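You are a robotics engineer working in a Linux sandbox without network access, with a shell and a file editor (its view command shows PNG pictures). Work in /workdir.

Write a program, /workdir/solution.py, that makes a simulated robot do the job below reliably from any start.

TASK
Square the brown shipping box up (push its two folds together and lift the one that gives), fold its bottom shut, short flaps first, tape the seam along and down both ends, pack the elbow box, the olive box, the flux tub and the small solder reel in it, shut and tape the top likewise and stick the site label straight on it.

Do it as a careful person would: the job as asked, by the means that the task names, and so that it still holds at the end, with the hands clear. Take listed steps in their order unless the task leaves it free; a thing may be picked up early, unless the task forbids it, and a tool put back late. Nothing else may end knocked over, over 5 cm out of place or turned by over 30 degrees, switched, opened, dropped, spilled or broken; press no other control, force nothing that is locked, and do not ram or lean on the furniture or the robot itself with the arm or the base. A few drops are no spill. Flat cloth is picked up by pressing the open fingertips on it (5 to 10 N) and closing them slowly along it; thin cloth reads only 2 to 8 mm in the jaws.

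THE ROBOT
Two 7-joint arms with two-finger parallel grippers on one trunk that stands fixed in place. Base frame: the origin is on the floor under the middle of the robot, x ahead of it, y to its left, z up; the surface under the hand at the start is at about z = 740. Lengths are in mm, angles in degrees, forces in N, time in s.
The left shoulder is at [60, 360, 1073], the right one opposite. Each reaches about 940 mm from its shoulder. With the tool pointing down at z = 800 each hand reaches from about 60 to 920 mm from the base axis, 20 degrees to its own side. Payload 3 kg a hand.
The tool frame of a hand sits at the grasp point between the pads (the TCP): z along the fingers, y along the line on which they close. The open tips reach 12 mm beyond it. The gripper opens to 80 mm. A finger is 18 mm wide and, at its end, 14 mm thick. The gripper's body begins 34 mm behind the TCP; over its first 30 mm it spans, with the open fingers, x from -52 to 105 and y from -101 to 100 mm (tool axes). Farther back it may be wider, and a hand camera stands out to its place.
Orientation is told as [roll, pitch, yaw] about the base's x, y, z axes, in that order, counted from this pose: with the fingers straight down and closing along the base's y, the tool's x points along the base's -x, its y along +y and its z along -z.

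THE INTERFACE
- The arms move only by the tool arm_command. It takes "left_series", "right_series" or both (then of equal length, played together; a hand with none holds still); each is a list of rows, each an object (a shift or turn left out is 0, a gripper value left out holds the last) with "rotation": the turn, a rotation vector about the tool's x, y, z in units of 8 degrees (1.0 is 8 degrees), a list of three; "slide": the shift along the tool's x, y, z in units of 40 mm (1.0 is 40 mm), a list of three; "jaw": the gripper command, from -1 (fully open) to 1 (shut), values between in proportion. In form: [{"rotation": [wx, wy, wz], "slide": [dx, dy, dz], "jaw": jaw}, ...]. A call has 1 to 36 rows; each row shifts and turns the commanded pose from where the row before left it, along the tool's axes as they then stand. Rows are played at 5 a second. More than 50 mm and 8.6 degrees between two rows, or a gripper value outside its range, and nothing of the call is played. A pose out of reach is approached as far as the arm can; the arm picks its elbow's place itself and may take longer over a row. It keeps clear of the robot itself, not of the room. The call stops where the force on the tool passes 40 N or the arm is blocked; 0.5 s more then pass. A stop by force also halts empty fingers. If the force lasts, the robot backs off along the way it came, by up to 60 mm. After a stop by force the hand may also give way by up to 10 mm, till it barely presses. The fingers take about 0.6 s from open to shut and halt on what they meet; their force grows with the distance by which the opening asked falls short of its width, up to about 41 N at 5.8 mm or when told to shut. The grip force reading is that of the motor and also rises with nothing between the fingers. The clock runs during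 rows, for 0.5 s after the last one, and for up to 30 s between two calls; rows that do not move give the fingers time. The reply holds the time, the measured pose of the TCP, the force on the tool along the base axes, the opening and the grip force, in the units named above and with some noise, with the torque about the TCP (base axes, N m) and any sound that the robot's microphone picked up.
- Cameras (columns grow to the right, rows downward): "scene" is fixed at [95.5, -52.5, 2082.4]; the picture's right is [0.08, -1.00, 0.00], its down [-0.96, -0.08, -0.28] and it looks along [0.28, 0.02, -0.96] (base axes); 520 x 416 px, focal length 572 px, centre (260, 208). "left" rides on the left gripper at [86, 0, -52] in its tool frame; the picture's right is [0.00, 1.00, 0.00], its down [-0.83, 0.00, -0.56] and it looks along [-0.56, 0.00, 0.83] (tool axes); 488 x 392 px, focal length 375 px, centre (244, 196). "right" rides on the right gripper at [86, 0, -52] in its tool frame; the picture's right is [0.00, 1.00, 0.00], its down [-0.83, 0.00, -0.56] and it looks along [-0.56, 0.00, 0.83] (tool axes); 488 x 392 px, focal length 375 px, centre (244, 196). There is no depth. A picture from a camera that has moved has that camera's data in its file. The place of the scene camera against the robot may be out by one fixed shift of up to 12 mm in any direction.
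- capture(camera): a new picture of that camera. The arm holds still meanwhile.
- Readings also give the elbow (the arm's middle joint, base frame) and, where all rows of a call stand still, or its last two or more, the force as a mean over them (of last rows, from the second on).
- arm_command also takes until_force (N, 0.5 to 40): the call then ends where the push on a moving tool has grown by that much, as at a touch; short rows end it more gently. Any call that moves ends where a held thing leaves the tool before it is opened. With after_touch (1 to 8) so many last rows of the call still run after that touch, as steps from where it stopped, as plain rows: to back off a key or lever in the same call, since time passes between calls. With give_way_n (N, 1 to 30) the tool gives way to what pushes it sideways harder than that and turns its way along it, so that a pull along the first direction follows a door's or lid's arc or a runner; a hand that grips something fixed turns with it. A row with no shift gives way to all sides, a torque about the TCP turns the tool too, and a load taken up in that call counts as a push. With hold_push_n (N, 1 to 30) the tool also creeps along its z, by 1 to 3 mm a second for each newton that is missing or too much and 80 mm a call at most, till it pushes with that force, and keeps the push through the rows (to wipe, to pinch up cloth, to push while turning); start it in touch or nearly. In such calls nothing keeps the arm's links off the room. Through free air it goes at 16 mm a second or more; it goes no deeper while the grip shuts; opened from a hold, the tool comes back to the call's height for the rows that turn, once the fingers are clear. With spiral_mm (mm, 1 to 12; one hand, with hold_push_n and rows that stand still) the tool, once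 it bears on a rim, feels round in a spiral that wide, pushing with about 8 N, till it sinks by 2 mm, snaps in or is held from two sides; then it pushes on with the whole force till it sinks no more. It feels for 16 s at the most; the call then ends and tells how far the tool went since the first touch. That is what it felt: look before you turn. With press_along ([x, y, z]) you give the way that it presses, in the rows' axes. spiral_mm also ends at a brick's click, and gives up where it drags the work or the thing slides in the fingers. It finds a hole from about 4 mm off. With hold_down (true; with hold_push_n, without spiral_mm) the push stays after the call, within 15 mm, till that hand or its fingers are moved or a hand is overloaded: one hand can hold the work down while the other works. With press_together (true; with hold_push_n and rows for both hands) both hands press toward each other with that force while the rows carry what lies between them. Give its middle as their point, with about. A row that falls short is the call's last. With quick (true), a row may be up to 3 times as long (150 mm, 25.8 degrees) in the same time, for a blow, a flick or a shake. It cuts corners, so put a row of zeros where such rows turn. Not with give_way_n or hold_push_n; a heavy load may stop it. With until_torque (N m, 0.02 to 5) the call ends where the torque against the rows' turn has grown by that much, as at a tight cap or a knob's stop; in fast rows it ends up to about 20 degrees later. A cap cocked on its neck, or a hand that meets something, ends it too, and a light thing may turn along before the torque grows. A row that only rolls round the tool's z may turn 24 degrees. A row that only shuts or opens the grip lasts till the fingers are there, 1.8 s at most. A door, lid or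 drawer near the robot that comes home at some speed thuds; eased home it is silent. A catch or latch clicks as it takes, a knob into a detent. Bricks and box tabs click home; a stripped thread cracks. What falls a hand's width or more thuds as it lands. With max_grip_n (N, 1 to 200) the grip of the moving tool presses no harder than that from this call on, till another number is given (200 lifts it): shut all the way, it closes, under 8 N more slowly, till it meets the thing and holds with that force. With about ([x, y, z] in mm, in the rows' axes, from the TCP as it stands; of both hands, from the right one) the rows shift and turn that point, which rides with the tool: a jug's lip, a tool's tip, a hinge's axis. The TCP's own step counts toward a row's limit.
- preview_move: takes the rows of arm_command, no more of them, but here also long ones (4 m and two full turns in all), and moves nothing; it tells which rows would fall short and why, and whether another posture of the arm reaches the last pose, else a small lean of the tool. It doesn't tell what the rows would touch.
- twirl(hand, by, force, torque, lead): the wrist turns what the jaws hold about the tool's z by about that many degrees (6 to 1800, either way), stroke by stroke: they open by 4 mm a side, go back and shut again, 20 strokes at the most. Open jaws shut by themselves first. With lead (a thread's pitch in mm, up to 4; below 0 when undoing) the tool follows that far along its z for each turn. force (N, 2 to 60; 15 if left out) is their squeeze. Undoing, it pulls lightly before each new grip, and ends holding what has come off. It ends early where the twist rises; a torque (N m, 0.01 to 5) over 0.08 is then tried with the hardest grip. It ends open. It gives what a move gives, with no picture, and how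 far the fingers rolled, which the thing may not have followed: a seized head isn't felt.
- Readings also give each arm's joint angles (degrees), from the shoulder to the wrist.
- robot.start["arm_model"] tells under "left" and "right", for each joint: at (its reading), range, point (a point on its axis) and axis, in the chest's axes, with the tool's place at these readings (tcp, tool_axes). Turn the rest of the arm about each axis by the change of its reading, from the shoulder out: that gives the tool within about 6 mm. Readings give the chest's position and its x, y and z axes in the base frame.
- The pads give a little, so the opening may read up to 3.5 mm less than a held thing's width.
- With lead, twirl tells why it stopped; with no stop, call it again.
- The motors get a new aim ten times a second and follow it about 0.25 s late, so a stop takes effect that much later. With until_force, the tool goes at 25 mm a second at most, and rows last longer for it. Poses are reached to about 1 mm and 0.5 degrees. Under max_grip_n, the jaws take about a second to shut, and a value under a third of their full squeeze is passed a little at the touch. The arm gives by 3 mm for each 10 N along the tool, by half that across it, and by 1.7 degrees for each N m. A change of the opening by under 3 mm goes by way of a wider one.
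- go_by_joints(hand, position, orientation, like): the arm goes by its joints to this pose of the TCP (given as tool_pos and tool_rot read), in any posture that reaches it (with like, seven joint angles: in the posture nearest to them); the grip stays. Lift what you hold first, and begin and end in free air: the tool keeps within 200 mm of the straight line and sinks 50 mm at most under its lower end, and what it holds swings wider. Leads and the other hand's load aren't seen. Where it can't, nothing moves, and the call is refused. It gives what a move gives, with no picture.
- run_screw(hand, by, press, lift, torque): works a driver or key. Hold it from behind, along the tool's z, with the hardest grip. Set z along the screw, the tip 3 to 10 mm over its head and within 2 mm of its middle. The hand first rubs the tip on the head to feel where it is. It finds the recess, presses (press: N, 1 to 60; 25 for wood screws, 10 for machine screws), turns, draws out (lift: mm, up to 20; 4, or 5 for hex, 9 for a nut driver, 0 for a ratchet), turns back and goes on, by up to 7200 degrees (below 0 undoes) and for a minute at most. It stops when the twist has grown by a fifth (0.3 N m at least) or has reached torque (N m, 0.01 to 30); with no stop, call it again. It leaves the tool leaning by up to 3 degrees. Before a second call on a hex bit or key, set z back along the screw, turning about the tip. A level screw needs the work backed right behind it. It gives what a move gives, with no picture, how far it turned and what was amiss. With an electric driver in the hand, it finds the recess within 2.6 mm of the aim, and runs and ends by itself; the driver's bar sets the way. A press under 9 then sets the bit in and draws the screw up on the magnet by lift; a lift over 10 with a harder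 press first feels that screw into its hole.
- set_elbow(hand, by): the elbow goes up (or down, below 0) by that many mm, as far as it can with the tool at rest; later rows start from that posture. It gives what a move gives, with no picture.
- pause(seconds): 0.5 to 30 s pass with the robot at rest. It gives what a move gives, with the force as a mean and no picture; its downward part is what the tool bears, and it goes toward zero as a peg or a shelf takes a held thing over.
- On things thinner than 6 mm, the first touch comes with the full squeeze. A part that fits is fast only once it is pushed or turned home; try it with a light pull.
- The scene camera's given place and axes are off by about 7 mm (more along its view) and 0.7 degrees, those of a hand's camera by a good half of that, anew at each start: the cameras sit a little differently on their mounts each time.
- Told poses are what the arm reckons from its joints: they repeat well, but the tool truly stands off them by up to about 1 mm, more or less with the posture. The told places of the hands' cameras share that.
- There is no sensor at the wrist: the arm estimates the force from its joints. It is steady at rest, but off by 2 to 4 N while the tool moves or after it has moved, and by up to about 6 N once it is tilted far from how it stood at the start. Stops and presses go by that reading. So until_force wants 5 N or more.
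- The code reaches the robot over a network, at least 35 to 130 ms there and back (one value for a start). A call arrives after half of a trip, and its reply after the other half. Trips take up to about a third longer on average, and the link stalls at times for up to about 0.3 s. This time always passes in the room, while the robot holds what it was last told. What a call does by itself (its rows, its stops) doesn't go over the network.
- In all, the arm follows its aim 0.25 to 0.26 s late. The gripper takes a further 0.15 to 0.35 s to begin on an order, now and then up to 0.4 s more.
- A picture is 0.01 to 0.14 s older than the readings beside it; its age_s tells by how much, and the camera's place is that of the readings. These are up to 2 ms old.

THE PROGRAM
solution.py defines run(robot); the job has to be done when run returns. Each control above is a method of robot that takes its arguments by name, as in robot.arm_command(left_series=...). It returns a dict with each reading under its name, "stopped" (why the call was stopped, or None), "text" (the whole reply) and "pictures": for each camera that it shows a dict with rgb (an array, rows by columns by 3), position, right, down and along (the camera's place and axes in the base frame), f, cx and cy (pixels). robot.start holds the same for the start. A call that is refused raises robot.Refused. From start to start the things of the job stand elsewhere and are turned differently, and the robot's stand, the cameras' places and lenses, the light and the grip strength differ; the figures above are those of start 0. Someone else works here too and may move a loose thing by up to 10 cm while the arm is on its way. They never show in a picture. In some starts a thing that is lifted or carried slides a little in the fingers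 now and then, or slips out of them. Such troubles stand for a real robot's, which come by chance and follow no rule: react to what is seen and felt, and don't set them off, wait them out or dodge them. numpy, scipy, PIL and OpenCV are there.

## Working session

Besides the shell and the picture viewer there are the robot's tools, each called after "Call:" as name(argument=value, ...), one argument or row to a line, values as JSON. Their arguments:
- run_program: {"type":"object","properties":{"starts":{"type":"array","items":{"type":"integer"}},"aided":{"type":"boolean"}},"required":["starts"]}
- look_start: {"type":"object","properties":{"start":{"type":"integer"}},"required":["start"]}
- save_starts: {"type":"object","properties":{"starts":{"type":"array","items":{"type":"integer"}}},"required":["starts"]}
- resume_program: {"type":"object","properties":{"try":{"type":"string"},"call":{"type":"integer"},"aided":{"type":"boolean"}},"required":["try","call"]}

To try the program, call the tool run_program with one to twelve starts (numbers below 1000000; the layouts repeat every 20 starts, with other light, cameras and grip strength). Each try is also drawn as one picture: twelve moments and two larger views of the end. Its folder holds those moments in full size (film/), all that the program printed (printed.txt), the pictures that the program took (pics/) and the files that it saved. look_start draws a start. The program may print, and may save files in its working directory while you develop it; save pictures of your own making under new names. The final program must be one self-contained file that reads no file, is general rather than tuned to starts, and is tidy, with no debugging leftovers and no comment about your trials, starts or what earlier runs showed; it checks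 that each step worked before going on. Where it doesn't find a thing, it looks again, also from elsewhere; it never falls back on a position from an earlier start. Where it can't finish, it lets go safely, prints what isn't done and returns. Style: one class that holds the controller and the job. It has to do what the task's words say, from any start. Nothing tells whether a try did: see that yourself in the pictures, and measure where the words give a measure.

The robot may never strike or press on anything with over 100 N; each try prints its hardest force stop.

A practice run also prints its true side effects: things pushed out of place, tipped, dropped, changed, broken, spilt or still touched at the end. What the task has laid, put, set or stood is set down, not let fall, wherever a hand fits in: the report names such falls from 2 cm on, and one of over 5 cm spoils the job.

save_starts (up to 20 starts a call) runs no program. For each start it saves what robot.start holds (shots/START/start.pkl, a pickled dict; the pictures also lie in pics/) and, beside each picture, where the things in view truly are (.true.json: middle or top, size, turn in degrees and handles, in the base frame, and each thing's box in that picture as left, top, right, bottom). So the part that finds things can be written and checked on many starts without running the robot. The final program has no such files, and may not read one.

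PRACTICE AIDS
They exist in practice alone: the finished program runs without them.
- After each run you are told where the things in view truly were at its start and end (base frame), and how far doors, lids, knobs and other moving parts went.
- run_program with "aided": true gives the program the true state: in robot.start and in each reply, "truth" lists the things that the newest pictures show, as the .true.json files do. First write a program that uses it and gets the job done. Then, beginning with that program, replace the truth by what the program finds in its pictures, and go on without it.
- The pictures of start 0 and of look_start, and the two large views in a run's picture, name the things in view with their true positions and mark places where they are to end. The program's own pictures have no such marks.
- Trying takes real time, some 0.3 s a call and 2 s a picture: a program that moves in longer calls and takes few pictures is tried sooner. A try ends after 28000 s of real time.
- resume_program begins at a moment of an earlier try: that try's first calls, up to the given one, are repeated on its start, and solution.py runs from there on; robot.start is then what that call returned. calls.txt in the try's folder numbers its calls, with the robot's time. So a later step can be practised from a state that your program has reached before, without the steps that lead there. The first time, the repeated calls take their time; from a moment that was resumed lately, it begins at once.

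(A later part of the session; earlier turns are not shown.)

```bash
cd /workdir && cat dev/p1.py
```

```text
"""Sets up a shipping box, packs it, tapes it shut and labels it.

Lengths are in mm and angles in degrees. A pose is a pair (position, axes). A place on the table is
[x, y, yaw]. At the box, v points across it away from the robot and u along its seam to the right.
"""
import math

import cv2
import numpy as np
from scipy.ndimage import map_coordinates
from scipy.optimize import minimize
from scipy.spatial.transform import Rotation

HANDS = ('left', 'right')
UP = np.array([0.0, 0.0, 1.0])
FINGERS_DOWN = np.diag([-1.0, 1.0, -1.0])
SHOULDER = {'left': (60, 360), 'right': (60, -360)}
HOME = {'left': (450, 300, 1150), 'right': (450, -500, 1150)}
PLAIN_POSTURE = [0, -15, 0, 130, 0, 60, 0]
ELBOW_BACK = [92, 37, -27, 94, -32, 69, -60]
ELBOW_OUT = [60, -45, -55, 110, -20, 85, -160]
REACHING_AHEAD = [30, 10, 15, 120, -90, 40, -150]
CAMERA_IN_TOOL = (86, 0, -52)
TABLE = 740.0
SAFE_HEIGHT = 1120.0

LONG, SHORT, WALL, FLAP, CARD = 240.0, 170.0, 101.0, 86.0, 3.5
HALF_U, HALF_V = LONG / 2 + CARD, SHORT / 2 + CARD
RIM_INVERTED, RIM_UPRIGHT = TABLE + FLAP + WALL, TABLE + CARD + WALL
TOP_INVERTED, TOP_UPRIGHT = RIM_INVERTED + 2, RIM_UPRIGHT + 1
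SPREAD = -22.0

# The gun as it lies: x towards its nose, z up, from the middle of its outline.
GUN_LEVEL = 769.0
GUN_GRIP = (-127.0, -17.5, 0.0)
GUN_CORE = (33.0, 9.0, 27.0)
GUN_ROLLER = (141.0, -50.0, 0.0)
GUN_REACH = GUN_ROLLER[0] - GUN_GRIP[0]
ROLLER_RADIUS = 12.6
ROLLER_ON_WALL = HALF_U + ROLLER_RADIUS
GUN_HANGING = np.array([[0.0, 0.0, 1.0], [0.0, -1.0, 0.0], [1.0, 0.0, 0.0]])
GUN_IN_LINE = 66.0
NEAREST_GRIP = 312.0
TAIL = 48.0

TRAY_FLOOR, TRAY_RIM = 744.0, 752.0
# name: length, width, height, colour of the top, place across the box, the item that it stands on
ITEMS = {
    'elbow box': (76, 48, 40, 'blue', 40, None),
    'olive box': (54, 40, 32, 'yellow', -32, None),
    'flux tub': (52, 52, 40, 'red', 33, 'elbow box'),
    'small solder reel': (52, 52, 30, 'green', -29, 'olive box'),
}
LABEL_LENGTH, LABEL_WIDTH, LABEL_LEVEL, LABEL_ACROSS = 114.0, 76.0, 815.0, -43.0


class Trouble(Exception):
    """A step did not go as it should."""


def vec(*values):
    return np.array(values, float)


def sind(angle):
    return math.sin(math.radians(angle))


def cosd(angle):
    return math.cos(math.radians(angle))


def wrap(angle, period=360):
    return (angle + period / 2) % period - period / 2


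def turned(axis, angle):
    return Rotation.from_rotvec(np.asarray(axis, float) * math.radians(angle)).as_matrix()


def tool_axes(along, camera_side):
    """The axes of a tool whose fingers point one way while its camera stands out to another."""
    z = along / np.linalg.norm(along)
    x = camera_side - (camera_side @ z) * z
    x = x / np.linalg.norm(x)
    return np.column_stack([x, np.cross(z, x), z])


def touching(point, axes, spot):
    """The pose that brings a spot of the tool to a point."""
    return point - axes @ vec(*spot), axes


def shifted(pose, shift):
    return pose[0] + shift, pose[1]


def box_frame(place, height):
    """The middle of a place at some height, with its directions u and v."""
    v = vec(cosd(place[2]), sind(place[2]), 0)
    return vec(place[0], place[1], height), np.cross(v, UP), v


def block(xs, ys, zs):
    return np.array([(x, y, z) for x in xs for y in ys for z in zs], float)


def drum(x, y, radius, zs):
    return np.array([(x + radius * cosd(a), y + radius * sind(a), z) for a in range(0, 360, 15) for z in zs])


def carton(quarters, bottom, top):
    """The squared box on the table as a shape.

    It has been rolled away from the robot by so many quarter turns from upright; bottom and top
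    are the angles by which its (short, long) flaps are folded in.
    """
    plates = []
    for reach, span, order, kind in ((HALF_U, HALF_V, [1, 0, 2], 0), (HALF_V, HALF_U, [0, 1, 2], 1)):
        for side in (1, -1):
            plates.append(block([side * reach], [-span, span], [-WALL / 2, WALL / 2])[:, order])
            for end, angle in ((-1, bottom[kind]), (1, top[kind])):
                hinge = WALL / 2 + CARD * sind(angle)
                edges = ((reach, hinge), (reach - FLAP * sind(angle), hinge + FLAP * cosd(angle)))
                plates.append(np.array([(side * a, b, end * z) for a, z in edges for b in (-span, span)])[:, order])
    plates = np.array(plates) @ turned((0, 1, 0), 90 * quarters).T
    return {'brown': list(plates + UP * (TABLE - plates[..., 2].min()))}


def item_top(name, level=TRAY_FLOOR):
    length, width, height, colour = ITEMS[name][:4]
    z = [level + height]
    if length == width:
        return {colour: [drum(0, 0, width / 2, z)]}
    ends = [-length / 2, length / 2]
    return {colour: [block(ends, [1, width / 2], z)], 'white': [block(ends, [-width / 2, 1], z)]}


def label_sheet(level):
    return {'white': [block([-LABEL_LENGTH / 2, LABEL_LENGTH / 2], [-LABEL_WIDTH / 2, LABEL_WIDTH / 2], [level])]}


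def outline(corners, place):
    return ((corners @ turned(UP, place[2]).T)[:, :2] + place[:2]).astype(np.float32)


def depth_in(corners, point):
    """How deep a point lies within an outline; below 0 outside."""
    return cv2.pointPolygonTest(cv2.convexHull(corners), (float(point[0]), float(point[1])), True)


def hand_underside(gap):
    return np.vstack([block([-31, 31], np.linspace(-101, 101, 9), [-34]), block([-52], [-17, 17], [-45]),
                      block([45, 65, 85, 105], [-20, 20], [-37]), block([-9, 9], [-gap / 2 - 14, gap / 2 + 14], [12])])


# A shape names, for each colour, the convex pieces that show it.
FLAT_BOX = {'brown': [block([-136, 136], [-205, 205], [TABLE + 8])]}
GUN_OUTLINE = np.vstack([drum(33, 9, 55, [0]), block([-153, -90], [-28, -7], [0]), drum(141, -50, 13, [0])[::3]])
LYING_GUN = {'red': [drum(33, 9, 38, [797]), block([-153, -24], [-28, -7], [754, 785])],
             'brown': [drum(33 + 47 * cosd(a), 9 + 47 * sind(a), 6, [794]) for a in range(0, 360, 20)]}


class Packer:
    def __init__(self, robot):
        self.robot = robot
        self.readings = {}
        self.note(robot.start)
        self.aim = {hand: self.pose(hand) for hand in HANDS}
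        self.mount_error = {hand: np.zeros(3) for hand in HANDS}
        self.colour_cast = {hand: np.zeros(2) for hand in HANDS}
        self.view = None
        self.box = None
        self.gun = None
        self.gun_home = None
        self.elbow_room = None
        self.label = None
        self.items = {}
        self.lying_place = None
        self.work_place = None
        self.roller_in_tool = None
        self.gun_in_tool = None
        self.core_size = None

    # ---------------------------------------------------------------- moving

    def note(self, reply):
        self.readings.update(reply)
        return reply

    def pose(self, hand):
        turn = Rotation.from_euler('xyz', self.readings[hand + '_tool_rot'], degrees=True).as_matrix()
        return vec(*self.readings[hand + '_tool_pos']), turn @ FINGERS_DOWN

    def force(self, hand):
        return vec(*self.readings[hand + '_ft_force'])

    def opening(self, hand):
        return self.readings[hand + '_finger_gap']

    def heard(self):
        return ' '.join(line for line in self.readings['text'].splitlines() if line.startswith('heard'))

    def pause(self, seconds):
        self.note(self.robot.pause(seconds=seconds))

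    def grip(self, hand, gap, squeeze=200):
        rows = [{'jaw': 1 - gap / 40}] + [{}] * 3
        self.note(self.robot.arm_command(**{hand + '_series': rows}, max_grip_n=squeeze))

    def rows_through(self, ways, step, turn):
        """Rows that lead each hand from its commanded pose through its list of poses, in step."""
        rows = {hand: [] for hand in ways}
        at = {hand: self.aim[hand] for hand in ways}
        for k in range(max(map(len, ways.values()))):
            goals = {hand: way[min(k, len(way) - 1)] for hand, way in ways.items()}
            shifts = {hand: goals[hand][0] - at[hand][0] for hand in ways}
            turns = {hand: Rotation.from_matrix(at[hand][1].T @ goals[hand][1]).as_rotvec() for hand in ways}
            count = math.ceil(max([0.5] + [np.linalg.norm(shifts[hand]) / step for hand in ways]
                                  + [math.degrees(np.linalg.norm(turns[hand])) / turn for hand in ways]))
            for hand in ways:
                for i in range(count):
                    axes = at[hand][1] @ Rotation.from_rotvec(turns[hand] * i / count).as_matrix()
                    rows[hand].append({'slide': (axes.T @ shifts[hand] / count / 40).tolist(),
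                                       'rotation': (np.degrees(turns[hand]) / count / 8).tolist()})
            at = goals
        return rows

    def attempt(self, left=None, right=None, step=45, turn=8, gap=None, pressing=False, **options):
        """Moves through lists of poses and tells whether the hands got to the end.

        A hand that is pressing goes on from its commanded pose, a free one from its measured pose.
        """
        ways = {hand: way for hand, way in zip(HANDS, (left, right)) if way}
        if not pressing:
            self.aim.update({hand: self.pose(hand) for hand in ways})
        rows = self.rows_through(ways, step, turn)
        if gap is not None:
            for series in rows.values():
                series[0]['jaw'] = 1 - gap / 40
        for first in range(0, max(map(len, rows.values())), 36):
            part = {hand + '_series': series[first:first + 36] for hand, series in rows.items()}
            reply = self.note(self.robot.arm_command(**part, **options))
            if reply['stopped'] or 'out of reach' in reply['text']:
                self.aim.update({hand: self.pose(hand) for hand in ways})
                return False
        self.aim.update({hand: way[-1] for hand, way in ways.items()})
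        return True

    def move(self, *ways, **options):
        if not self.attempt(*ways, **options):
            raise Trouble(self.readings['stopped'] or 'a pose was out of reach')

    def move_both(self, pairs, **options):
        self.move([pair[0] for pair in pairs], [pair[1] for pair in pairs], **options)

    @staticmethod
    def tilt_and_yaw(axes, near):
        """Splits an orientation into a tilt and a yaw, which is counted within half a turn of a given one."""
        hinge = np.cross(-UP, axes[:, 2])
        size = np.linalg.norm(hinge)
        tilt = hinge / max(size, 1e-9) * math.atan2(size, -axes[2, 2])
        level = Rotation.from_rotvec(-tilt).as_matrix() @ axes @ FINGERS_DOWN
        return np.append(tilt, near + wrap(math.degrees(math.atan2(level[1, 0], level[0, 0])) - near))

    def way_over(self, hand, goal, height):
        """Up to a height, across while the wrist turns the way that it can, and down to a pose."""
        sense = 1 if hand == 'left' else -1
        rolled = sense * (self.readings[hand + '_joint angles'][6] - 30)
        ends = [np.concatenate([position[:2], [max(position[2], height)], self.tilt_and_yaw(axes, near)])
                for (position, axes), near in ((self.pose(hand), rolled), (goal, -sense * 75))]
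        return [(at[:3], Rotation.from_rotvec(at[3:6]).as_matrix() @ turned(UP, at[6]) @ FINGERS_DOWN)
                for at in np.linspace(*ends, 7)] + [goal]

    def travel(self, left=None, right=None, height=SAFE_HEIGHT, gap=None):
        goals = {hand: goal for hand, goal in zip(HANDS, (left, right)) if goal}
        if self.attempt(**{hand: self.way_over(hand, goal, height) for hand, goal in goals.items()}, gap=gap):
            return
        if self.readings['stopped']:
            raise Trouble(self.readings['stopped'])
        for hand, goal in goals.items():
            way = self.way_over(hand, goal, height)
            if self.attempt(**{hand: way}):
                continue
            self.swing(hand, way[-2])
            self.move(**{hand: [goal]})

    def swing(self, hand, pose, **options):
        orientation = Rotation.from_matrix(pose[1] @ FINGERS_DOWN).as_euler('xyz', degrees=True)
        try:
            self.note(self.robot.go_by_joints(hand=hand, position=pose[0].tolist(),
                                              orientation=orientation.tolist(), **options))
        except self.robot.Refused as refusal:
            raise Trouble(f'the {hand} hand found no way: {refusal}') from refusal

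    def unwind(self, hand):
        """Brings an arm whose shoulder or elbow has wound up back into its plain posture."""
        joints = self.readings[hand + '_joint angles']
        if max(abs(joints[0]), abs(joints[2]), 2 * abs(joints[4])) > 60:
            self.swing(hand, self.pose(hand), like=PLAIN_POSTURE)

    def go_home(self, *hands):
        self.travel(**{hand: (vec(*HOME[hand]), FINGERS_DOWN) for hand in hands or HANDS})
        for hand in hands or HANDS:
            self.unwind(hand)

    # ---------------------------------------------------------------- seeing

    def calibrate(self, hand, pictures):
        """Reads a camera's colour cast off the table and its mounting error off the open fingertips."""
        rgb = cv2.GaussianBlur(pictures[-1]['rgb'], (0, 0), 1.2) + 4.0
        red, blue = np.log(rgb[..., 0] / rgb[..., 1]), np.log(rgb[..., 2] / rgb[..., 1])
        table = (red < 0.08) & (blue > -0.42) & (red + blue < -0.2) & (rgb[..., 1] > 60)
        if table.mean() > 0.05:
            self.colour_cast[hand] = vec(np.median(red[table]) + 0.13, np.median(blue[table]) + 0.18)
        bright = np.max([cv2.GaussianBlur(picture['rgb'], (0, 0), 0.8).max(2) for picture in pictures], 0)[270:]
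        pads = []
        for corner in (bright[:, :160], bright[:, :-161:-1]):
            dark = (corner < np.median(corner[75:95, 55:75]) + 18).astype(np.uint8)
            parts = cv2.connectedComponents(cv2.morphologyEx(dark, cv2.MORPH_OPEN, np.ones((3, 3))))[1]
            rows, columns = np.nonzero(parts == np.median(parts[75:95, 55:75]))
            if not len(rows) or rows.min() == 0 or columns.max() > 135:
                return
            pads.append((columns.max(), rows.min() + 270))
        (left_reach, left_top), (right_reach, right_top) = pads
        if abs(left_top - right_top) < 7:
            focal, middle_x, middle_y = (pictures[-1][key] for key in ('f', 'cx', 'cy'))
            depth = focal * 80 / (2 * middle_x - left_reach - right_reach - 1)
            self.mount_error[hand] = vec((right_reach - left_reach) / 2 * depth / focal,
                                         32.2 - ((left_top + right_top) / 2 - middle_y) * depth / focal,
                                         101.7 - depth)

    def capture(self, hand):
        return self.robot.capture(camera=hand)['pictures'][hand]

    def develop(self, hand, picture):
        """A picture with its camera's corrected place and, for each colour, how surely each pixel has it."""
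        axes = np.column_stack([picture[key] for key in ('right', 'down', 'along')])
        rgb = cv2.GaussianBlur(picture['rgb'], (0, 0), 0.8).astype(np.float32) + 4
        red = np.log(rgb[..., 0] / rgb[..., 1]) - self.colour_cast[hand][0]
        blue = np.log(rgb[..., 2] / rgb[..., 1]) - self.colour_cast[hand][1]
        value = rgb.max(2) / np.percentile(rgb.max(2), 99.5)

        def surely(*margins):
            return np.clip(np.min(margins, 0), -1, 1).astype(np.float32)

        plain = 4 - np.hypot(red, blue) / 0.07
        colours = {
            'brown': surely((red - 0.06) / 0.08, (-0.27 - blue) / 0.07, (0.85 - red) / 0.1),
            'table': surely((-0.02 - red) / 0.05, (-0.06 - blue) / 0.05, (red + 0.4) / 0.1),
            'red': surely((red - 0.25) / 0.15, (red + blue - 0.15) / 0.15, (blue + 0.4) / 0.1),
            'blue': surely((blue - red - 0.4) / 0.2, blue / 0.05, (value - 0.55) / 0.1),
            'yellow': surely((-0.35 - blue) / 0.15, (0.14 - red) / 0.06, (value - 0.6) / 0.1),
            'green': surely((-0.36 - red) / 0.12, (0.05 - blue) / 0.1),
            'white': surely((value - 0.82) / 0.08, plain),
        }
        for name in ('blue', 'yellow', 'white'):
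            colours[name] = cv2.morphologyEx(colours[name], cv2.MORPH_CLOSE, np.ones((7, 7)))
        colours['green'] = cv2.morphologyEx(colours['green'], cv2.MORPH_CLOSE, np.ones((35, 35)))
        return {'position': vec(*picture['position']) + axes @ self.mount_error[hand], 'axes': axes,
                'focal': picture['f'], 'middle': vec(picture['cx'], picture['cy']) - 0.5, 'colours': colours,
                'warmth': red - blue}

    def look(self, hand):
        self.view = self.develop(hand, self.capture(hand))
        return self.view

    @staticmethod
    def viewpoint(hand, point, distance, slant=19):
        """The pose from which a hand's camera sees a point from the side of that arm's shoulder."""
        azimuth = math.degrees(math.atan2(point[1] - SHOULDER[hand][1], point[0] - SHOULDER[hand][0]))
        axes = turned(UP, azimuth) @ turned((0, 1, 0), 15) @ FINGERS_DOWN
        sight = turned(UP, azimuth) @ vec(sind(slant), 0, -cosd(slant))
        return touching(point - sight * distance, axes, CAMERA_IN_TOOL)

    @staticmethod
    def pixels(view, points):
        seen = (points - view['position']) @ view['axes']
        return view['middle'] + view['focal'] * seen[..., :2] / np.maximum(seen[..., 2:], 1)

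    def sample(self, layer, points):
        """The values of a layer of the last picture at some points in space; 0 outside of the picture."""
        return map_coordinates(layer, self.pixels(self.view, points).T[::-1], order=1)

    @staticmethod
    def on_level(view, pixels, level):
        rays = np.column_stack([(pixels - view['middle']) / view['focal'], np.ones(len(pixels))]) @ view['axes'].T
        return view['position'] + rays * ((level - view['position'][2]) / np.minimum(rays[:, 2:], -0.05))

    def overlap(self, view, shape, origin, axes):
        """The sum of a picture's agreement with a shape over the shape's pixels, and their number."""
        total = count = 0
        for colour, pieces in shape.items():
            mask = np.zeros(view['colours'][colour].shape, np.uint8)
            for piece in pieces:
                corners = np.clip(self.pixels(view, piece @ axes.T + origin), -4000, 4000)
                cv2.fillConvexPoly(mask, cv2.convexHull(np.round(corners * 16).astype(np.int32)), 1, shift=4)
            area = cv2.countNonZero(mask)
            total += cv2.mean(view['colours'][colour], mask)[0] * area
            count += area
        return total, count

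    def agreement(self, view, shape, place):
        return self.overlap(view, shape, vec(place[0], place[1], 0), turned(UP, place[2]))

    @staticmethod
    def climb(gain, start, steps):
        for scale in (1.0, 0.4):
            simplex = np.vstack([start, start + np.diag(steps) * scale])
            start = minimize(lambda x: -gain(x), start, method='Nelder-Mead',
                             options={'initial_simplex': simplex, 'xatol': 0.1, 'fatol': 1e9, 'maxfev': 150}).x
        return start

    def fit(self, view, shape, guess):
        """The place near a guess where a shape agrees best with a picture, and how well (1 at best)."""
        place = self.climb(lambda p: self.agreement(view, shape, p)[0], vec(*guess), (8, 8, 5))
        total, count = self.agreement(view, shape, place)
        return place, total / max(count, 200)

    def spot(self, view, shape, yaws, least=0.6):
        """Searches a whole picture for a shape, from the patches that have its first piece's colour and size."""
        colour, pieces = next(iter(shape.items()))
        single = colour != 'brown'
        corners = pieces[0] if single else np.vstack(pieces)
        size = cv2.contourArea(cv2.convexHull(corners[:, :2].astype(np.float32)))
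        level, middle = corners[:, 2].max(), corners.mean(0)
        mask = cv2.morphologyEx((view['colours'][colour] > 0).astype(np.uint8), cv2.MORPH_OPEN, np.ones((3, 3)))
        best, quality = None, least
        for border in cv2.findContours(mask, cv2.RETR_EXTERNAL, cv2.CHAIN_APPROX_SIMPLE)[0]:
            patch = cv2.convexHull(self.on_level(view, border[:, 0], level)[:, :2].astype(np.float32))
            cut_off = border.min() == 0 or (border[:, 0] >= vec(*mask.shape[::-1]) - 1).any()
            if (single and cut_off) or not 0.45 < cv2.contourArea(patch) / size < (1.9 if single else 4):
                continue
            centre = vec(*cv2.minAreaRect(patch)[0], 0)
            guesses = [np.append((centre - turned(UP, yaw) @ middle)[:2], yaw) for yaw in yaws]
            place, match = self.fit(view, shape, max(guesses, key=lambda p: self.agreement(view, shape, p)[0]))
            if match > quality:
                best, quality = place, match
        return best

    def find(self, name, hand, shape, guess, distance, yaws, slant=19):
        """Looks at where a thing is expected, and round about if it is not there, and returns its place."""
        level = max(piece[:, 2].max() for pieces in shape.values() for piece in pieces)
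        wide = distance + 120
        places = [(0, 0, distance), (0, 0, wide), (-90, 0, wide), (90, 0, wide), (0, 130, wide), (0, -130, wide)]
        for dx, dy, away in places:
            target = vec(guess[0] + dx, guess[1] + dy, level)
            for _ in range(3):
                try:
                    self.travel(**{hand: self.viewpoint(hand, target, away, slant)}, gap=80)
                except Trouble:
                    if self.readings['stopped']:
                        raise
                place = self.spot(self.look(hand), shape, yaws)
                if place is None:
                    break
                if away == distance and math.dist(place[:2], target[:2]) < 0.12 * distance:
                    return place
                target, away = vec(place[0], place[1], level), distance
        raise Trouble(f'the {name} was not found')

    def find_box(self, *shapes):
        """Finds the box, which should have the first of some shapes, and tells which of them fits it best."""
        place = self.find('box', 'right', shapes[0], self.box, 370, range(-30, 31, 10))
        places = [self.fit(self.view, shape, place)[0] for shape in shapes]
        best = int(np.argmax([self.agreement(self.view, *pair)[0] for pair in zip(shapes, places)]))
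        self.box = places[best]
        return best

    def expect_box(self, *shapes):
        if self.find_box(*shapes):
            raise Trouble('the box does not look as it should')

    def find_gun(self):
        self.gun = self.find('tape gun', 'right', LYING_GUN, self.gun, 420, range(-60, 61, 8))
        self.gun[2] = wrap(self.gun[2])

    def find_item(self, name):
        self.items[name] = self.find(name, 'left', item_top(name), self.items[name], 330, range(0, 360, 15), 6)
        return self.items[name]

    def survey(self):
        """Looks the table over, and chooses where to lay the squared box and where to work on it."""
        axes = turned((0, 1, 0), 15) @ FINGERS_DOWN
        sought = {'box': (FLAT_BOX, range(-40, 41, 10)), 'tape gun': (LYING_GUN, range(-60, 61, 8)),
                  'label': (label_sheet(LABEL_LEVEL), range(-40, 41, 10))}
        sought.update({name: (item_top(name), range(0, 360, 15)) for name in ITEMS})
        rounds = (((330, 150), (330, -470)), ((440, 260), (380, -230)), ((470, 40), (480, -480)),
                  ((330, 330), (520, -230)), ((380, 40), (400, -650)))
        pictures = {hand: [self.robot.start['pictures'][hand]] for hand in HANDS}
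        found, edges = {}, []
        for number, cameras in enumerate(rounds):
            self.travel(*(touching(vec(x, y, 1270), axes, CAMERA_IN_TOOL) for x, y in cameras), gap=80)
            for hand in HANDS:
                pictures[hand].append(self.capture(hand))
                self.calibrate(hand, pictures[hand])
                view = self.develop(hand, pictures[hand][-1])
                if number == 0:
                    rows = np.nonzero((view['colours']['table'][:, 120:-120] > 0).mean(1) > 0.3)[0]
                    edges += [self.on_level(view, np.array([[view['middle'][0], row]]), TABLE)[0, 0] for row in rows[:1]]
                for name, (shape, yaws) in sought.items():
                    if name not in found and (hand == 'right') == (name in ('box', 'tape gun')):
                        place = self.spot(view, shape, yaws)
                        if place is not None:
                            found[name] = place
            if number and len(found) == len(sought):
                break
        else:
            raise Trouble('not found: ' + ', '.join(name for name in sought if name not in found))
        self.box, self.gun, self.label = found['box'], found['tape gun'], found['label']
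        self.items = {name: found[name] for name in ITEMS}
        x = max([490.0] + [edge + 115 for edge in edges])
        beside = [place[1] - 65 for place in self.items.values()]
        beside += [corner[1] for corner in self.feeder_outline() if corner[0] < x + 180]
        y = float(np.clip(min(beside) - HALF_U - 35, -200, -160))
        self.work_place = vec(x, y, 0)

    def feeder_outline(self):
        return outline(block(np.linspace(-57, 86, 6), [-60, 60], [0]), self.label)


    def obstacles(self, but=None):
        """The things to the left of the box, each as an outline with the height of its top."""
        things = [(outline(np.vstack(sum(item_top(name).values(), [])), place), TRAY_FLOOR + ITEMS[name][2])
                  for name, place in self.items.items() if name != but]
        return things + [(self.feeder_outline(), LABEL_LEVEL)]

    @staticmethod
    def clearance(pose, gap, obstacles):
        points = hand_underside(gap) @ pose[1].T + pose[0]
        return min(max(point[2] - top, -depth_in(corners, point)) for corners, top in obstacles for point in points)
```

```bash
cd /workdir && cat dev/p2.py
```

```text
    # ---------------------------------------------------------------- squaring and turning the box

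    @staticmethod
    def on_folds(place, opened, lift, squeeze, leans, slope=None):
        """Both hands at the two folds of the tube.

        Its wall creases are opened by an angle, its lower crease is lifted off the table, and its lower
        long wall has a slope (by default the one that keeps the folds level).
        """
        middle, u, _ = box_frame(place, TABLE + 4 + lift)
        if slope is None:
            slope = math.degrees(math.atan2(SHORT * sind(opened), LONG + SHORT * cosd(opened)))
        left = LONG * (-u * cosd(slope) + UP * sind(slope))
        right = SHORT * (u * cosd(opened - slope) + UP * sind(opened - slope))
        crease = middle - u * ((left + right) @ u) / 2
        inward = squeeze - 3 * sind(min(opened, 90))
        deep = np.interp(opened, (10, 30, 60, 120), (4, 3, 3, -6))
        return (touching(crease + left + u * inward, tool_axes(u * sind(leans[0]) - UP * cosd(leans[0]), -u),
                         (-9, 0, 10)),
                touching(crease + right - u * inward, tool_axes(-u * sind(leans[1]) - UP * cosd(leans[1]), u),
                         (-9, 0, deep)))

    def find_flat_box(self):
        self.box = self.find('box', 'right', FLAT_BOX, self.box, 480, range(-40, 41, 10))
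        return self.box

    def make_room(self):
        """Moves the gun and slides the flat box aside, as far as that is needed for the hands to fit beside it."""
        self.go_home('left')
        self.find_flat_box()
        tray = np.append(np.mean(list(self.items.values()), 0)[:2], self.items['olive box'][2])
        obstacles = self.obstacles() + [(outline(block([-108, 108], [-108, 108], [0]), tray), TRAY_RIM)]
        way = box_frame((0, 0, min(self.box[2], 0)), 0)[1]
        for shift in range(0, 61, 10):
            goal = self.box + way * shift
            if self.clearance(self.on_folds(goal, 2, 0, -5, (0, -8), 0)[0], 50, obstacles) > 3:
                break
        self.lying_place = vec(self.work_place[0], np.clip(goal[1], -240, -130), 0)
        self.elbow_room = np.vstack([outline(block([-136, 136], [-212, 0], [0]), goal),
                                     outline(block([-105, 105], [-255], [0]), goal),
                                     outline(block([-110, 110], [-260], [0]), self.lying_place)])
        self.ready_gun()
        if shift:
            above = vec(self.box[0], self.box[1], TABLE + 40), turned(UP, self.box[2] + 90) @ FINGERS_DOWN
            self.travel(right=above, gap=50)
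            self.attempt(right=[shifted(above, -UP * 30)], step=3, until_force=6)
            pressed = shifted(self.pose('right'), -UP * 2)
            self.move(right=[pressed, shifted(pressed, way * (shift + 3))], step=4)
            self.move(right=[shifted(self.aim['right'], UP * 40)], step=10, pressing=True)

    def square_up(self):
        """Squeezes the flat box open between its folds, overbends its creases and lays it down square."""
        flat = self.find_flat_box()

        def held_flat(lift, squeeze):
            return self.on_folds(flat, 2, lift, squeeze, (0, -8), None if lift else 0)

        def opening(angle):
            place = flat + (self.lying_place - flat) * np.clip((angle - 25) / 55, 0, 1)
            leans = (max(np.interp(angle, (20, 80), (0, 22)), 1.05 * angle - 95),
                     np.interp(angle, (20, 60, 100), (-8, 8, 0)))
            return self.on_folds(place, angle, np.interp(angle, (10, 45, 80, 100), (45, 25, 20, 2)),
                                 np.interp(angle, (60, 100), (4, 1)), leans)

        beside = held_flat(0, -6)
        self.travel(*(shifted(pose, UP * 110) for pose in beside), gap=50)
        self.move_both([[shifted(pose, UP * 50) for pose in beside]], step=25)
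        if not self.attempt(*([pose] for pose in beside), step=4, until_force=10):
            if self.pose('left')[0][2] > beside[0][0][2] + 2.5:
                raise Trouble('the fingers did not get down beside the box')
        self.move_both([held_flat(0, 1.5)], step=4, pressing=True)
        self.move_both([held_flat(45, 1.5), held_flat(45, 3), held_flat(45, 4)], step=10, pressing=True)
        self.move_both([opening(angle) for angle in np.arange(4, 131, 3)], pressing=True)
        self.pause(8)
        laying = ((130, 44, 41, 0), (115, 40, 40, 0), (100, 34, 40, -5), (90, 26, 38, -10), (87, 16, 36, -10),
                  (86, 9, 34, -10), (85, 4, 28, -10))
        self.move_both([self.on_folds(self.lying_place, angle, 1, 2, leans, slope)
                        for angle, slope, *leans in laying], step=10, pressing=True)
        apart = vec(0, 15, 6)
        self.move([shifted(self.aim['left'], apart), shifted(self.aim['left'], vec(0, 20, 200))],
                  [shifted(self.aim['right'], vec(0, -30, 6)), shifted(self.aim['right'], vec(0, -40, 60))],
                  step=15, pressing=True)
        self.box = self.lying_place
        self.go_home('left')
        self.find_box(carton(1, (0, 0), (0, 0)))

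    def quarter_turn(self, quarters, bottom, goal, spot, first, leans, gap):
        """Clamps the box by its end walls and rolls it a quarter turn away from the robot onto a new place.

        The fingers take hold at a spot (v, z) from the middle of the end walls. The cameras stand out
        towards the robot by the angle first at the start, and the tools lean out from the walls' normals.
        """
        start = self.box
        corners = np.vstack(carton(quarters, bottom, (0, 0))['brown'])
        corners -= UP * corners[:4, 2].mean()

        def clamp(angle, lift, half):
            share = np.clip((angle - 15) / 65, 0, 1)
            roll = turned((0, 1, 0), angle)
            middle, u, v = box_frame(start + (goal - start) * share, TABLE + lift - (corners @ roll.T)[:, 2].min())
            across, _, high = roll @ vec(spot[0], 0, spot[1])
            camera_side = UP * cosd(first - angle) - v * sind(first - angle)
            lean = np.interp(angle, (0, 90), leans)
            return [touching(middle + v * across + UP * high - side * u * half,
                             tool_axes(side * u * cosd(lean) - camera_side * sind(lean), camera_side), (9, 0, 12))
                    for side in (1, -1)]

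        tight = HALF_U - 9
        self.travel(*clamp(0, 130, 150), gap=gap)
        self.move_both([clamp(0, 0, 150)], step=30)
        self.move_both([clamp(0, 0, HALF_U + 5)], step=10)
        self.move_both([clamp(0, 0, tight)], step=3, pressing=True)
        self.move_both([clamp(0, 20, tight)] + [clamp(angle, 20, tight) for angle in range(5, 91, 5)],
                       step=20, pressing=True)
        self.move_both([clamp(90, -1, tight)], step=5, pressing=True)
        self.pause(2)
        self.move_both([clamp(90, -1, HALF_U + 4)], step=3, pressing=True)
        self.move_both([clamp(90, 0, 150), clamp(90, 130, 160)], step=25)
        self.box = goal
        self.go_home()
        self.expect_box(carton(quarters + 1, bottom, (0, 0)), carton(quarters, bottom, (0, 0)))

    def turn_bottom_up(self):
        self.quarter_turn(1, (0, 0), self.work_place, (-10, 52), 60, (28, 28), 50)

    def turn_on_its_side(self):
        self.find_box(carton(2, (90, 90), (0, 0)))
        self.quarter_turn(2, (90, 90), self.lying_place, (-52, 15), 60, (28, 28), 50)

    def turn_upright(self):
        self.quarter_turn(3, (90, 90), self.work_place, (-38, 60), 90, (10, 28), 36)

    # ---------------------------------------------------------------- flaps

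    def on_short_flaps(self, rim, angle, lift=0):
        """Both open hands with their inner fingers on the short flaps, their cameras clear of the long ones."""
        middle, u, v = box_frame(self.box, rim - 4)
        radius = np.interp(angle, (0, 15, 90, 105), (75, 72, 36, 34))
        inward = radius * sind(angle) - CARD * cosd(angle) - np.interp(angle, (80, 100), (7, -7))
        height = radius * cosd(angle) + CARD * sind(angle) + lift
        return [touching(middle - side * u * (LONG / 2 - inward) + UP * height,
                         tool_axes(-UP, -v * cosd(12) - side * u * sind(12)), (0, -side * 47, 12)) for side in (1, -1)]

    def on_long_flaps(self, rim, angle, lift=0, inside=False):
        """Both shut hands on the long flaps, the left one on the near flap."""
        middle, u, v = box_frame(self.box, rim)
        radius = np.interp(angle, (0, 90), (72, 60))
        inward = radius * sind(angle) + (12 if inside else -12 - CARD * cosd(angle))
        height = radius * cosd(angle) + (0 if inside else CARD * sind(angle)) + lift
        return [touching(middle - side * (v * (SHORT / 2 - inward) + u * (45 + lift / 2)) + UP * height,
                         tool_axes(side * u * sind(20) - UP * cosd(20), -side * u), (9, 0, 12)) for side in (1, -1)]

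    def fold_flaps(self, rim, long_flaps_at):
        """Overbends the short flaps so that they stay down, then folds the long ones over them."""
        for overbend in (156, 162, 166):
            self.travel(*self.on_short_flaps(rim, -15, 50), gap=80)
            self.move_both([self.on_short_flaps(rim, -15)], step=25)
            self.move_both([self.on_short_flaps(rim, angle) for angle in [*range(0, 150, 15), overbend]],
                           step=15, pressing=True)
            self.pause(10)
            self.move_both([self.on_short_flaps(rim, 125), self.on_short_flaps(rim, 90, 10),
                            self.on_short_flaps(rim, 90, 130)], step=25, pressing=True)
            first = long_flaps_at - 14
            self.travel(*self.on_long_flaps(rim, first, 50), gap=0)
            self.move_both([self.on_long_flaps(rim, angle) for angle in np.arange(first, 1, 7)], step=20)
            if self.attempt(*zip(*(self.on_long_flaps(rim, angle) for angle in (10, 20, 30, 40))),
                            pressing=True, until_force=15):
                break
            self.move_both([self.on_long_flaps(rim, first), self.on_long_flaps(rim, first, 60)], step=20)
        else:
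            raise Trouble('the long flaps catch on the short ones')
        self.move_both([self.on_long_flaps(rim, angle) for angle in (50, 60, 75, 88, 93)], step=15, pressing=True)
        self.pause(10)
        self.move_both([self.on_long_flaps(rim, 60), self.on_long_flaps(rim, 30), self.on_long_flaps(rim, 20, 60)],
                       step=20, pressing=True)
        self.go_home()

    def fold_bottom(self):
        self.fold_flaps(RIM_INVERTED, 0)
        self.expect_box(carton(2, (88, 52), (0, 0)), carton(2, (88, 0), (0, 0)), carton(2, (0, 0), (0, 0)))
```

```bash
cd /workdir && cat dev/p3.py
```

```text
    # ---------------------------------------------------------------- taping

    def on_gun_handle(self, tipped, lift=0, reach=GUN_REACH):
        """The right hand on the handle of the gun, which is tipped up on its roller by an angle.

        The hand starts upright and leans to meet the gun, with which it is in line from GUN_IN_LINE on.
        """
        axes = turned(UP, self.gun[2])
        nose = vec(GUN_ROLLER[0] + ROLLER_RADIUS, GUN_GRIP[1], 0)
        grip = nose + turned((0, 1, 0), tipped) @ vec(-reach - ROLLER_RADIUS, 0, GUN_LEVEL - TABLE)
        lean = np.interp(tipped, (0, GUN_IN_LINE, 90), (0, 90 - GUN_IN_LINE, 0))
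        return (vec(self.gun[0], self.gun[1], TABLE + lift) + axes @ grip,
                axes @ turned((0, 1, 0), -lean) @ turned(UP, 180) @ FINGERS_DOWN)

    def carry_gun(self, goal):
        """Moves the lying gun to another place, just clear of the table."""
        def above(place, lift, ahead=0):
            axes = turned(UP, place[2])
            spot = axes @ vec(ahead - 65, GUN_GRIP[1], GUN_LEVEL + lift)
            return vec(place[0], place[1], 0) + spot, axes @ FINGERS_DOWN

        self.travel(right=above(self.gun, 70, 50), height=1000, gap=60)
        self.move(right=[above(self.gun, 40), above(self.gun, 0)], step=10)
        self.grip('right', 0)
        if not 17 < self.opening('right') < 27:
            raise Trouble('the tape gun was missed')
        self.move(right=[above(self.gun, 4), above(goal, 4), above(goal, 0)], step=10)
        self.gun = goal
        self.grip('right', 60)
        self.move(right=[above(goal, 40), above(goal, 70, 50)], step=25)
        self.find_gun()

    def gun_lies_well(self, place, margin=0):
        """Whether a place for the gun suits the arm that picks it up and leaves room for the work on the box."""
        grip = outline(np.array([GUN_GRIP]), place)[0]
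        return (math.dist(grip, SHOULDER['right']) > NEAREST_GRIP + margin and -35 < place[2] < 12
                and all(depth_in(self.elbow_room, point) < -margin for point in outline(GUN_OUTLINE, place)))

    def ready_gun(self):
        """Finds the gun and, unless it lies well, carries it to the nearest free place that does."""
        self.find_gun()
        if self.gun_home is None:
            self.gun_home = self.gun
        if self.gun_lies_well(self.gun):
            return
        covered = outline(GUN_OUTLINE, self.gun)

        def cost(place):
            points = [(x, y, TABLE) for x, y in outline(GUN_OUTLINE, place) if depth_in(covered, (x, y)) < -30]
            table = self.sample(self.view['colours']['table'], np.reshape(points, (-1, 3)))
            return math.hypot(*(place - self.gun_home)[:2] * (2, 1)) + 40 * np.sum(table < 0)

        places = [vec(self.gun_home[0] + dx, self.gun_home[1] + dy, np.clip(self.gun_home[2], -25, 5))
                  for dx in (-20, 0, 20, 40) for dy in range(0, -200, -10)]
        places = [place for place in places if self.gun_lies_well(place, 10)]
        if not places:
            raise Trouble('there is no room for the tape gun')
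        self.carry_gun(min(places, key=cost))

    def take_gun(self):
        """Tips the gun up in a loose grip till it is in line with the fingers, grips it hard and measures it."""
        self.ready_gun()
        self.travel(right=self.on_gun_handle(0, 70, GUN_REACH - 70), height=1000, gap=60)
        self.move(right=[self.on_gun_handle(0)], step=20)
        self.grip('right', 0, 15)
        if not 17 < self.opening('right') < 27:
            raise Trouble('the tape gun was missed')
        self.move(right=[self.on_gun_handle(angle) for angle in np.linspace(0, GUN_IN_LINE, 15)], pressing=True)
        self.grip('right', 0)
        self.move(right=[self.on_gun_handle(GUN_IN_LINE, 15), self.on_gun_handle(90, 12)], step=25)
        if self.attempt(right=[self.on_gun_handle(90, -20)], step=2, until_force=6):
            raise Trouble('the tape gun did not touch the table')
        reach = self.pose('right')[0][2] - TABLE - ROLLER_RADIUS
        self.move(right=[self.on_gun_handle(90, 60)], step=20)
        self.sight_gun(reach)

    def sight_gun(self, reach=None):
        """Measures by the red core of its roll how the gun sits in the fingers.

        The first time, its reach from the fingers to the roller's axis has to be given.
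        """
        view = self.look('right')
        position, axes = self.pose('right')
        mask = cv2.morphologyEx((view['colours']['red'] > 0).astype(np.uint8), cv2.MORPH_CLOSE, np.ones((3, 3)))
        for border in cv2.findContours(mask, cv2.RETR_EXTERNAL, cv2.CHAIN_APPROX_NONE)[0]:
            left, top, width, height = cv2.boundingRect(border)
            if 95 < width < 190 and 20 < height < 110 and 60 < left < 190 and top > 0:
                break
        else:
            raise Trouble('the tape gun sits askew in the fingers')
        middle, size, _ = cv2.fitEllipse(border)
        eye = (view['position'] - position) @ axes
        ray = view['axes'] @ np.append(middle - view['middle'], view['focal']) @ axes / max(size)
        core_to_roller = vec(*GUN_ROLLER) - GUN_CORE
        if reach is not None:
            self.core_size = (reach - core_to_roller[0] - eye[2]) / ray[2]
        core = eye + ray * self.core_size
        core[1] = GUN_GRIP[1] - GUN_CORE[1]
        self.gun_in_tool = turned((0, 1, 0), math.degrees(math.atan2(core[0] - GUN_CORE[2], core[2]))) @ GUN_HANGING
        self.roller_in_tool = core + self.gun_in_tool @ core_to_roller

    def put_gun_back(self):
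        """Stands the gun on its roller where it came from and lays it down in a loose grip."""
        reach = self.roller_in_tool[2]
        self.travel(right=self.on_gun_handle(GUN_IN_LINE, 25, reach), height=1100)
        self.attempt(right=[self.on_gun_handle(GUN_IN_LINE, -3, reach)], step=4, until_force=6)
        self.grip('right', 0, 15)
        self.move(right=[self.on_gun_handle(angle, 0, reach) for angle in np.linspace(GUN_IN_LINE - 3, 0, 18)])
        self.grip('right', 60)
        self.move(right=[self.on_gun_handle(0, 70, reach - 70)], step=25)

    def on_roller(self, top, along, height, lean=0, across=0):
        """The right hand that puts the axis of the gun's roller at a place by the box's top."""
        middle, u, v = box_frame(self.box, top)
        nose, back = u * sind(lean) - UP * cosd(lean), -u * cosd(lean) - UP * sind(lean)
        axes = np.column_stack([nose, back, np.cross(nose, back)]) @ self.gun_in_tool.T
        return touching(middle + u * along + UP * height + v * across, axes, self.roller_in_tool)

    def on_seam(self, top, height, back=0):
        """The open left hand with a finger on each long flap, leaning away from where the tape starts."""
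        middle, u, v = box_frame(self.box, top + height)
        along = (u * cosd(125) + v * sind(125)) * sind(47) - UP * cosd(47)
        return touching(middle + u * (40 - back / 3) - v * back, tool_axes(along, UP), (-9, 0, 12))

    def on_left_end(self, top, height):
        """The open left hand on the top at its left end, a finger on each side of the tape."""
        middle, u, _ = box_frame(self.box, top + height)
        return touching(middle - u * 85, tool_axes(u * sind(30) - UP * cosd(30), -u), (9, 0, 12))

    def roll(self, top, *places, **options):
        self.move(right=[self.on_roller(top, *place) for place in places], **options)

    def roller_lag(self):
        """How far the arm has given way at the roller, along the seam and upwards."""
        (position, axes), (aim, aimed_axes) = self.pose('right'), self.aim['right']
        lag = position - aim + (axes - aimed_axes) @ self.roller_in_tool
        return lag @ box_frame(self.box, 0)[1], lag[2]

    def press_on_wall(self, top, place, lag):
        """Presses the roller on an end wall till the arm gives way by a distance, correcting the box's place."""
        free, side = self.opening('right'), np.sign(place[0])
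        sticks = False
        for _ in range(4):
            self.roll(top, place, step=4, pressing=True)
            missing = lag - side * self.roller_lag()[0]
            sticks = sticks or 'rip' in self.heard()
            if missing < (2 if sticks else 0.7) or (missing < 4 and self.opening('right') > free + 0.6):
                return
            self.box = self.box - side * box_frame(self.box, 0)[1] * min(1.5 * missing, 8)
        raise Trouble('the box gives way to the tape gun')

    def run_tape(self, top):
        """Rolls the tape up the left wall, along the seam and down the right wall, and cuts it there."""
        wall = ROLLER_ON_WALL
        ready = self.on_roller(top, 350, 110, 0, 25)
        self.move(right=[(np.append((self.pose('right')[0][:2] + ready[0][:2]) / 2, 1230), self.aim['right'][1]), ready])
        self.swing('right', ready, like=ELBOW_OUT)
        self.travel(left=self.on_seam(top, 70, 110), height=top + 130, gap=80)
        self.swing('left', self.on_seam(top, 70, 110), like=ELBOW_BACK)
        self.move([self.on_seam(top, 45, 110)])
        self.roll(top, (220, 85, -20, 25), (-wall - 25, 85, -20, 25), (-wall - 25, 40))
        self.move([self.on_seam(top, 70, 60), self.on_seam(top, 70)], step=30)
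        self.move([self.on_seam(top, 20), self.on_seam(top, -8)], step=10)
        self.roll(top, (-wall - 15, 0), (-wall - 10, -TAIL), step=25)
        self.press_on_wall(top, (-wall + 18, -TAIL), 12)
        self.roll(top, (-wall + 18, -4), step=6, pressing=True)
        self.roll(top, (-wall + 19, 6), (-wall + 22, 11), (-wall + 30, 10), (-wall + 38, 5, -3), step=4, pressing=True)
        self.move([self.on_seam(top, 25), self.on_seam(top, 25, 110)], step=20)
        self.roll(top, (0, 5, -10), (60, 4, -25), step=10, pressing=True)
        self.move([self.on_seam(top, 60, 150), shifted(self.on_left_end(top, 60), vec(-100, 60, 0)),
                   self.on_left_end(top, 30)])
        self.move([self.on_left_end(top, -6)], step=10)
        self.roll(top, (105, 0, -52), step=10, turn=4, pressing=True)
        for beyond in (3, 9, 15):
            self.roll(top, (wall + beyond, 0, -52), (wall + beyond, -6, -52), step=6, pressing=True)
            if self.roller_lag()[1] < 4:
                break
        self.press_on_wall(top, (wall - 14, -6, -52), 9)
        self.roll(top, (wall - 14, -TAIL + 5, -52), step=6, pressing=True)
        self.roll(top, (wall - 11, -TAIL + 2, -41), step=6, turn=2, pressing=True)
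        self.roll(top, (wall + 65, -TAIL, -37), step=10, pressing=True)
        self.roll(top, (wall + 120, 20, -20))
        self.move([self.on_left_end(top, 40)], step=20)
        self.go_home('left')

    def tape_holds(self, top):
        """Looks from both ends whether the tape runs along the whole seam and down both walls."""
        middle, u, v = box_frame(self.box, top)
        seam = [middle + u * along for along in range(-105, 106, 15)]
        along_seam, down_walls = [], []
        for hand, side in zip(HANDS, (-1, 1)):
            axes = tool_axes(-UP * cosd(12) - side * u * sind(12), side * u)
            self.travel(**{hand: touching(middle + side * u * 300 + UP * 200, axes, CAMERA_IN_TOOL)}, gap=80)
            view = self.look(hand)
            points = np.array(seam + [middle + side * u * HALF_U - UP * depth for depth in (12, 22, 32)])
            on, *beside = (self.sample(view['warmth'], points + v * across) for across in (0, -55, 55))
            taped = on - np.mean(beside, 0) > 0.25
            along_seam.append(taped[:len(seam)])
            down_walls.append(taped[len(seam):])
        self.go_home()
        return np.any(along_seam, 0).all() and np.all(down_walls)

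    def tape(self, top, shape):
        self.find_box(shape)
        self.take_gun()
        self.run_tape(top)
        self.put_gun_back()
        if not self.tape_holds(top):
            raise Trouble('the tape does not run the whole way')

    def tape_bottom(self):
        self.tape(TOP_INVERTED, carton(2, (88, 52), (0, 0)))

    def tape_top(self):
        self.tape(TOP_UPRIGHT, carton(0, (90, 90), (88, 52)))

    def return_gun(self):
        """Brings the gun back to its own place, if it had to be moved to be picked up."""
        self.find_gun()
        if math.dist(self.gun[:2], self.gun_home[:2]) > 15 or abs(wrap(self.gun[2] - self.gun_home[2])) > 8:
            self.carry_gun(self.gun_home)
        self.go_home()
```

```bash
cd /workdir && cat dev/p4.py dev/p5.py dev/p9.py; ls runs | tail -12
```

```text
    # ---------------------------------------------------------------- packing

    def spread_flaps(self):
        """Bends the long flaps outwards, to make way for the hand."""
        self.travel(*self.on_long_flaps(RIM_UPRIGHT, 10, 50, True), gap=0)
        self.move_both([self.on_long_flaps(RIM_UPRIGHT, angle, 0, True) for angle in (10, 0, -15, -30, -45)], step=15)
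        self.pause(5)
        self.move_both([self.on_long_flaps(RIM_UPRIGHT, 0, 0, True), self.on_long_flaps(RIM_UPRIGHT, 0, 60, True)],
                       step=20)
        self.find_open_box()

    def find_open_box(self):
        self.go_home()
        self.find_box(carton(0, (90, 90), (0, SPREAD)))
        self.go_home('right')

    def grasp(self, name, offset):
        """The pose and opening for taking an item that leave the hand most room, and the width gripped."""
        length, width, height = ITEMS[name][:3]
        place = self.items[name]
        obstacles = self.obstacles(but=name)
        obstacles.append((outline(block([-120, 120], [-HALF_U, HALF_U], [0]), self.box), RIM_UPRIGHT + FLAP))
        options = []
        for turn in range(0, 360, 15 if length == width else 90 if length < 60 else 180):
            yaw = wrap(place[2] + turn + 90) - 90
            across = width if turn % 180 == 0 else length
            for depth in (21, 16, 12):
                top = vec(place[0], place[1], TRAY_FLOOR + height)
                pose = touching(top, turned(UP, yaw) @ FINGERS_DOWN, (offset, 0, 12 - depth))
                room = self.clearance(pose, across + 20, obstacles)
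                merit = min(room, 10) + depth / 3 - abs(yaw + 70) / 100 - 20 * (not -235 < yaw < 50)
                options.append((merit, len(options), pose, across))
        return max(options)[2:]

    def pack(self, name):
        height, _, across, base = ITEMS[name][2:]
        hand_across = across if base else np.clip(across, -26, 26)
        offset = -abs(across - hand_across)
        self.find_item(name)
        pose, width = self.grasp(name, offset)
        self.travel(left=shifted(pose, UP * 110), gap=80)
        print('  hover', self.spot(self.look('left'), item_top(name), range(0, 360, 15)), pose[0], width)
        self.move([shifted(pose, UP * 35)], gap=width + 20)
        if not self.attempt([pose], step=5, until_force=8):
            raise Trouble(f'the fingers came down on the {name}')
        self.grip('left', 0, 30)
        print('  gap', self.opening('left'))
        if abs(self.opening('left') - width) > 6:
            raise Trouble(f'the {name} was missed')
        level = TABLE + CARD + (ITEMS[base][2] if base else 0)
        middle, _, v = box_frame(self.box, pose[0][2] + level - TRAY_FLOOR)
        goal = middle + v * hand_across, tool_axes(-UP, -v * np.sign(across))
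        self.travel(left=shifted(goal, UP * (RIM_UPRIGHT + FLAP + 15 - level)), height=pose[0][2] + 205)
        self.move([shifted(goal, UP * 15)], step=20)
        self.attempt([shifted(goal, -UP * 8)], step=2, until_force=6)
        print('  down', self.pose('left')[0] - goal[0])
        self.grip('left', width + 18)
        self.move([shifted(goal, UP * 60), shifted(goal, UP * (RIM_UPRIGHT + FLAP - level))], step=30)
        del self.items[name]

    def fold_top(self):
        self.find_open_box()
        self.fold_flaps(RIM_UPRIGHT, SPREAD)
        self.expect_box(*(carton(0, (90, 90), flaps) for flaps in ((88, 52), (88, 0), (0, 0))))

    # ---------------------------------------------------------------- labelling

    def on_label(self, back, up):
        """The right hand, one finger above the other, at the end of the label that juts out of the feeder."""
        middle, u, v = box_frame(self.label, LABEL_LEVEL + up)
        return touching(middle + v * (17 - LABEL_LENGTH / 2 - back),
                        tool_axes(v * cosd(35) - UP * sind(35), -u), (0, 0, 12))

    def laying_label(self, slope, tilt, free_length, back=0, up=0):
        """The right hand with the label, which slopes down to where its far end belongs on the near flap."""
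        middle, u, v = box_frame(self.box, TOP_UPRIGHT + 2 + up)
        far_end = middle + v * LABEL_ACROSS + u * (LABEL_LENGTH / 2 + 5 - back)
        return touching(far_end + free_length * (UP * sind(slope) - u * cosd(slope)),
                        tool_axes(u * cosd(tilt) - UP * sind(tilt), v), (0, 0, 12))

    def stick_label(self):
        """Peels the label off the feeder and lays it on the near flap, far end first."""
        self.go_home()
        self.find_box(carton(0, (90, 90), (90, 90)))
        self.go_home('right')
        self.label = self.find('label', 'left', label_sheet(LABEL_LEVEL), self.label, 330, range(-40, 41, 10), 12)
        self.travel(left=(vec(*HOME['left']) + (-50, 180, 0), FINGERS_DOWN))
        self.travel(right=(vec(520, -100, 1100), FINGERS_DOWN), gap=30)
        self.swing('right', (vec(520, -50, 1080), self.on_label(0, 0)[1]), like=REACHING_AHEAD)
        self.move(right=[self.on_label(40, 150), self.on_label(40, 30)], step=30)
        self.move(right=[self.on_label(25, 2), self.on_label(0, 2), self.on_label(-2, 11)], step=8)
        self.grip('right', 0)
        self.move(right=[self.on_label(0, 30), self.on_label(5, 60), self.on_label(20, 110)], step=5)
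        self.travel(right=self.laying_label(44, 35, 97, up=25), height=980)
        arc = ((44, 35, 97), (36, 40, 96), (28, 45, 95), (20, 50, 95), (13, 54, 94), (8, 56, 93))
        self.move(right=[self.laying_label(*stage) for stage in arc], step=3, turn=2)
        self.move(right=[self.laying_label(*arc[-1], -4, 4)], step=4, gap=12)
        self.pause(0.5)
        self.move(right=[self.laying_label(*arc[-1], *away) for away in ((10, 8), (25, 15), (45, 40))], step=4)
        self.press_label(self.check_label())

    def check_label(self):
        middle, _, v = box_frame(self.box, TOP_UPRIGHT)
        expected = middle + v * LABEL_ACROSS
        self.travel(right=self.viewpoint('right', expected, 330), gap=42)
        place, match = self.fit(self.look('right'), label_sheet(TOP_UPRIGHT), (*expected[:2], self.box[2] + 90))
        print('label', place, match, self.box)
        if match < 0.5:
            raise Trouble('the label is not on the box')
        return place - (0, 0, 90)

    def press_label(self, place):
        """Presses the label down with both fingertips, spot by spot."""
        middle, u, v = box_frame(place, TOP_UPRIGHT + 12)
        axes = tool_axes(-UP, -v)
        self.travel(right=(middle + UP * 12, axes), gap=42)
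        self.attempt(right=[(middle - UP * 8, axes)], step=2, until_force=6)
        middle[2] = self.pose('right')[0][2]
        for across in (0, -24, 24):
            spots = [middle + v * across + u * along for along in (21, 7, -7, -21)]
            self.move(right=[(middle + UP * 6, axes)] + [(spot + UP * height, axes) for spot in spots
                                                         for height in (6, 3, 1, -1, -3, -5, -5, -5, 6, 6)], step=25)
        self.move(right=[shifted(self.aim['right'], UP * 60)])
        self.check_label()

    # ---------------------------------------------------------------- the job

    def steps(self):
        return [('find the things', self.survey),
                ('make room', self.make_room),
                ('square the box up', self.square_up),
                ('turn its bottom up', self.turn_bottom_up),
                ('fold its bottom shut', self.fold_bottom),
                ('tape its bottom', self.tape_bottom),
                ('turn it on its side', self.turn_on_its_side),
                ('turn it upright', self.turn_upright),
                ('spread its flaps', self.spread_flaps),
                *((f'pack the {name}', lambda name=name: self.pack(name)) for name in ITEMS),
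                ('fold its top shut', self.fold_top),
                ('tape its top', self.tape_top),
                ('stick the label on', self.stick_label),
                ('return the tape gun', self.return_gun)]

    def work(self):
        steps = self.steps()
        for number, (_, step) in enumerate(steps):
            try:
                step()
            except (Trouble, self.robot.Refused) as trouble:
                print(f'Stopped: {trouble}. Not done:', ', '.join(name for name, _ in steps[number:]))
                return


def run(robot):
    Packer(robot).work()
069_start1
069_start14
069_start17
069_start18
069_start3
069_start4
069_start6
070_start0
070_start1
070_start17
070_start19
070_start6
```

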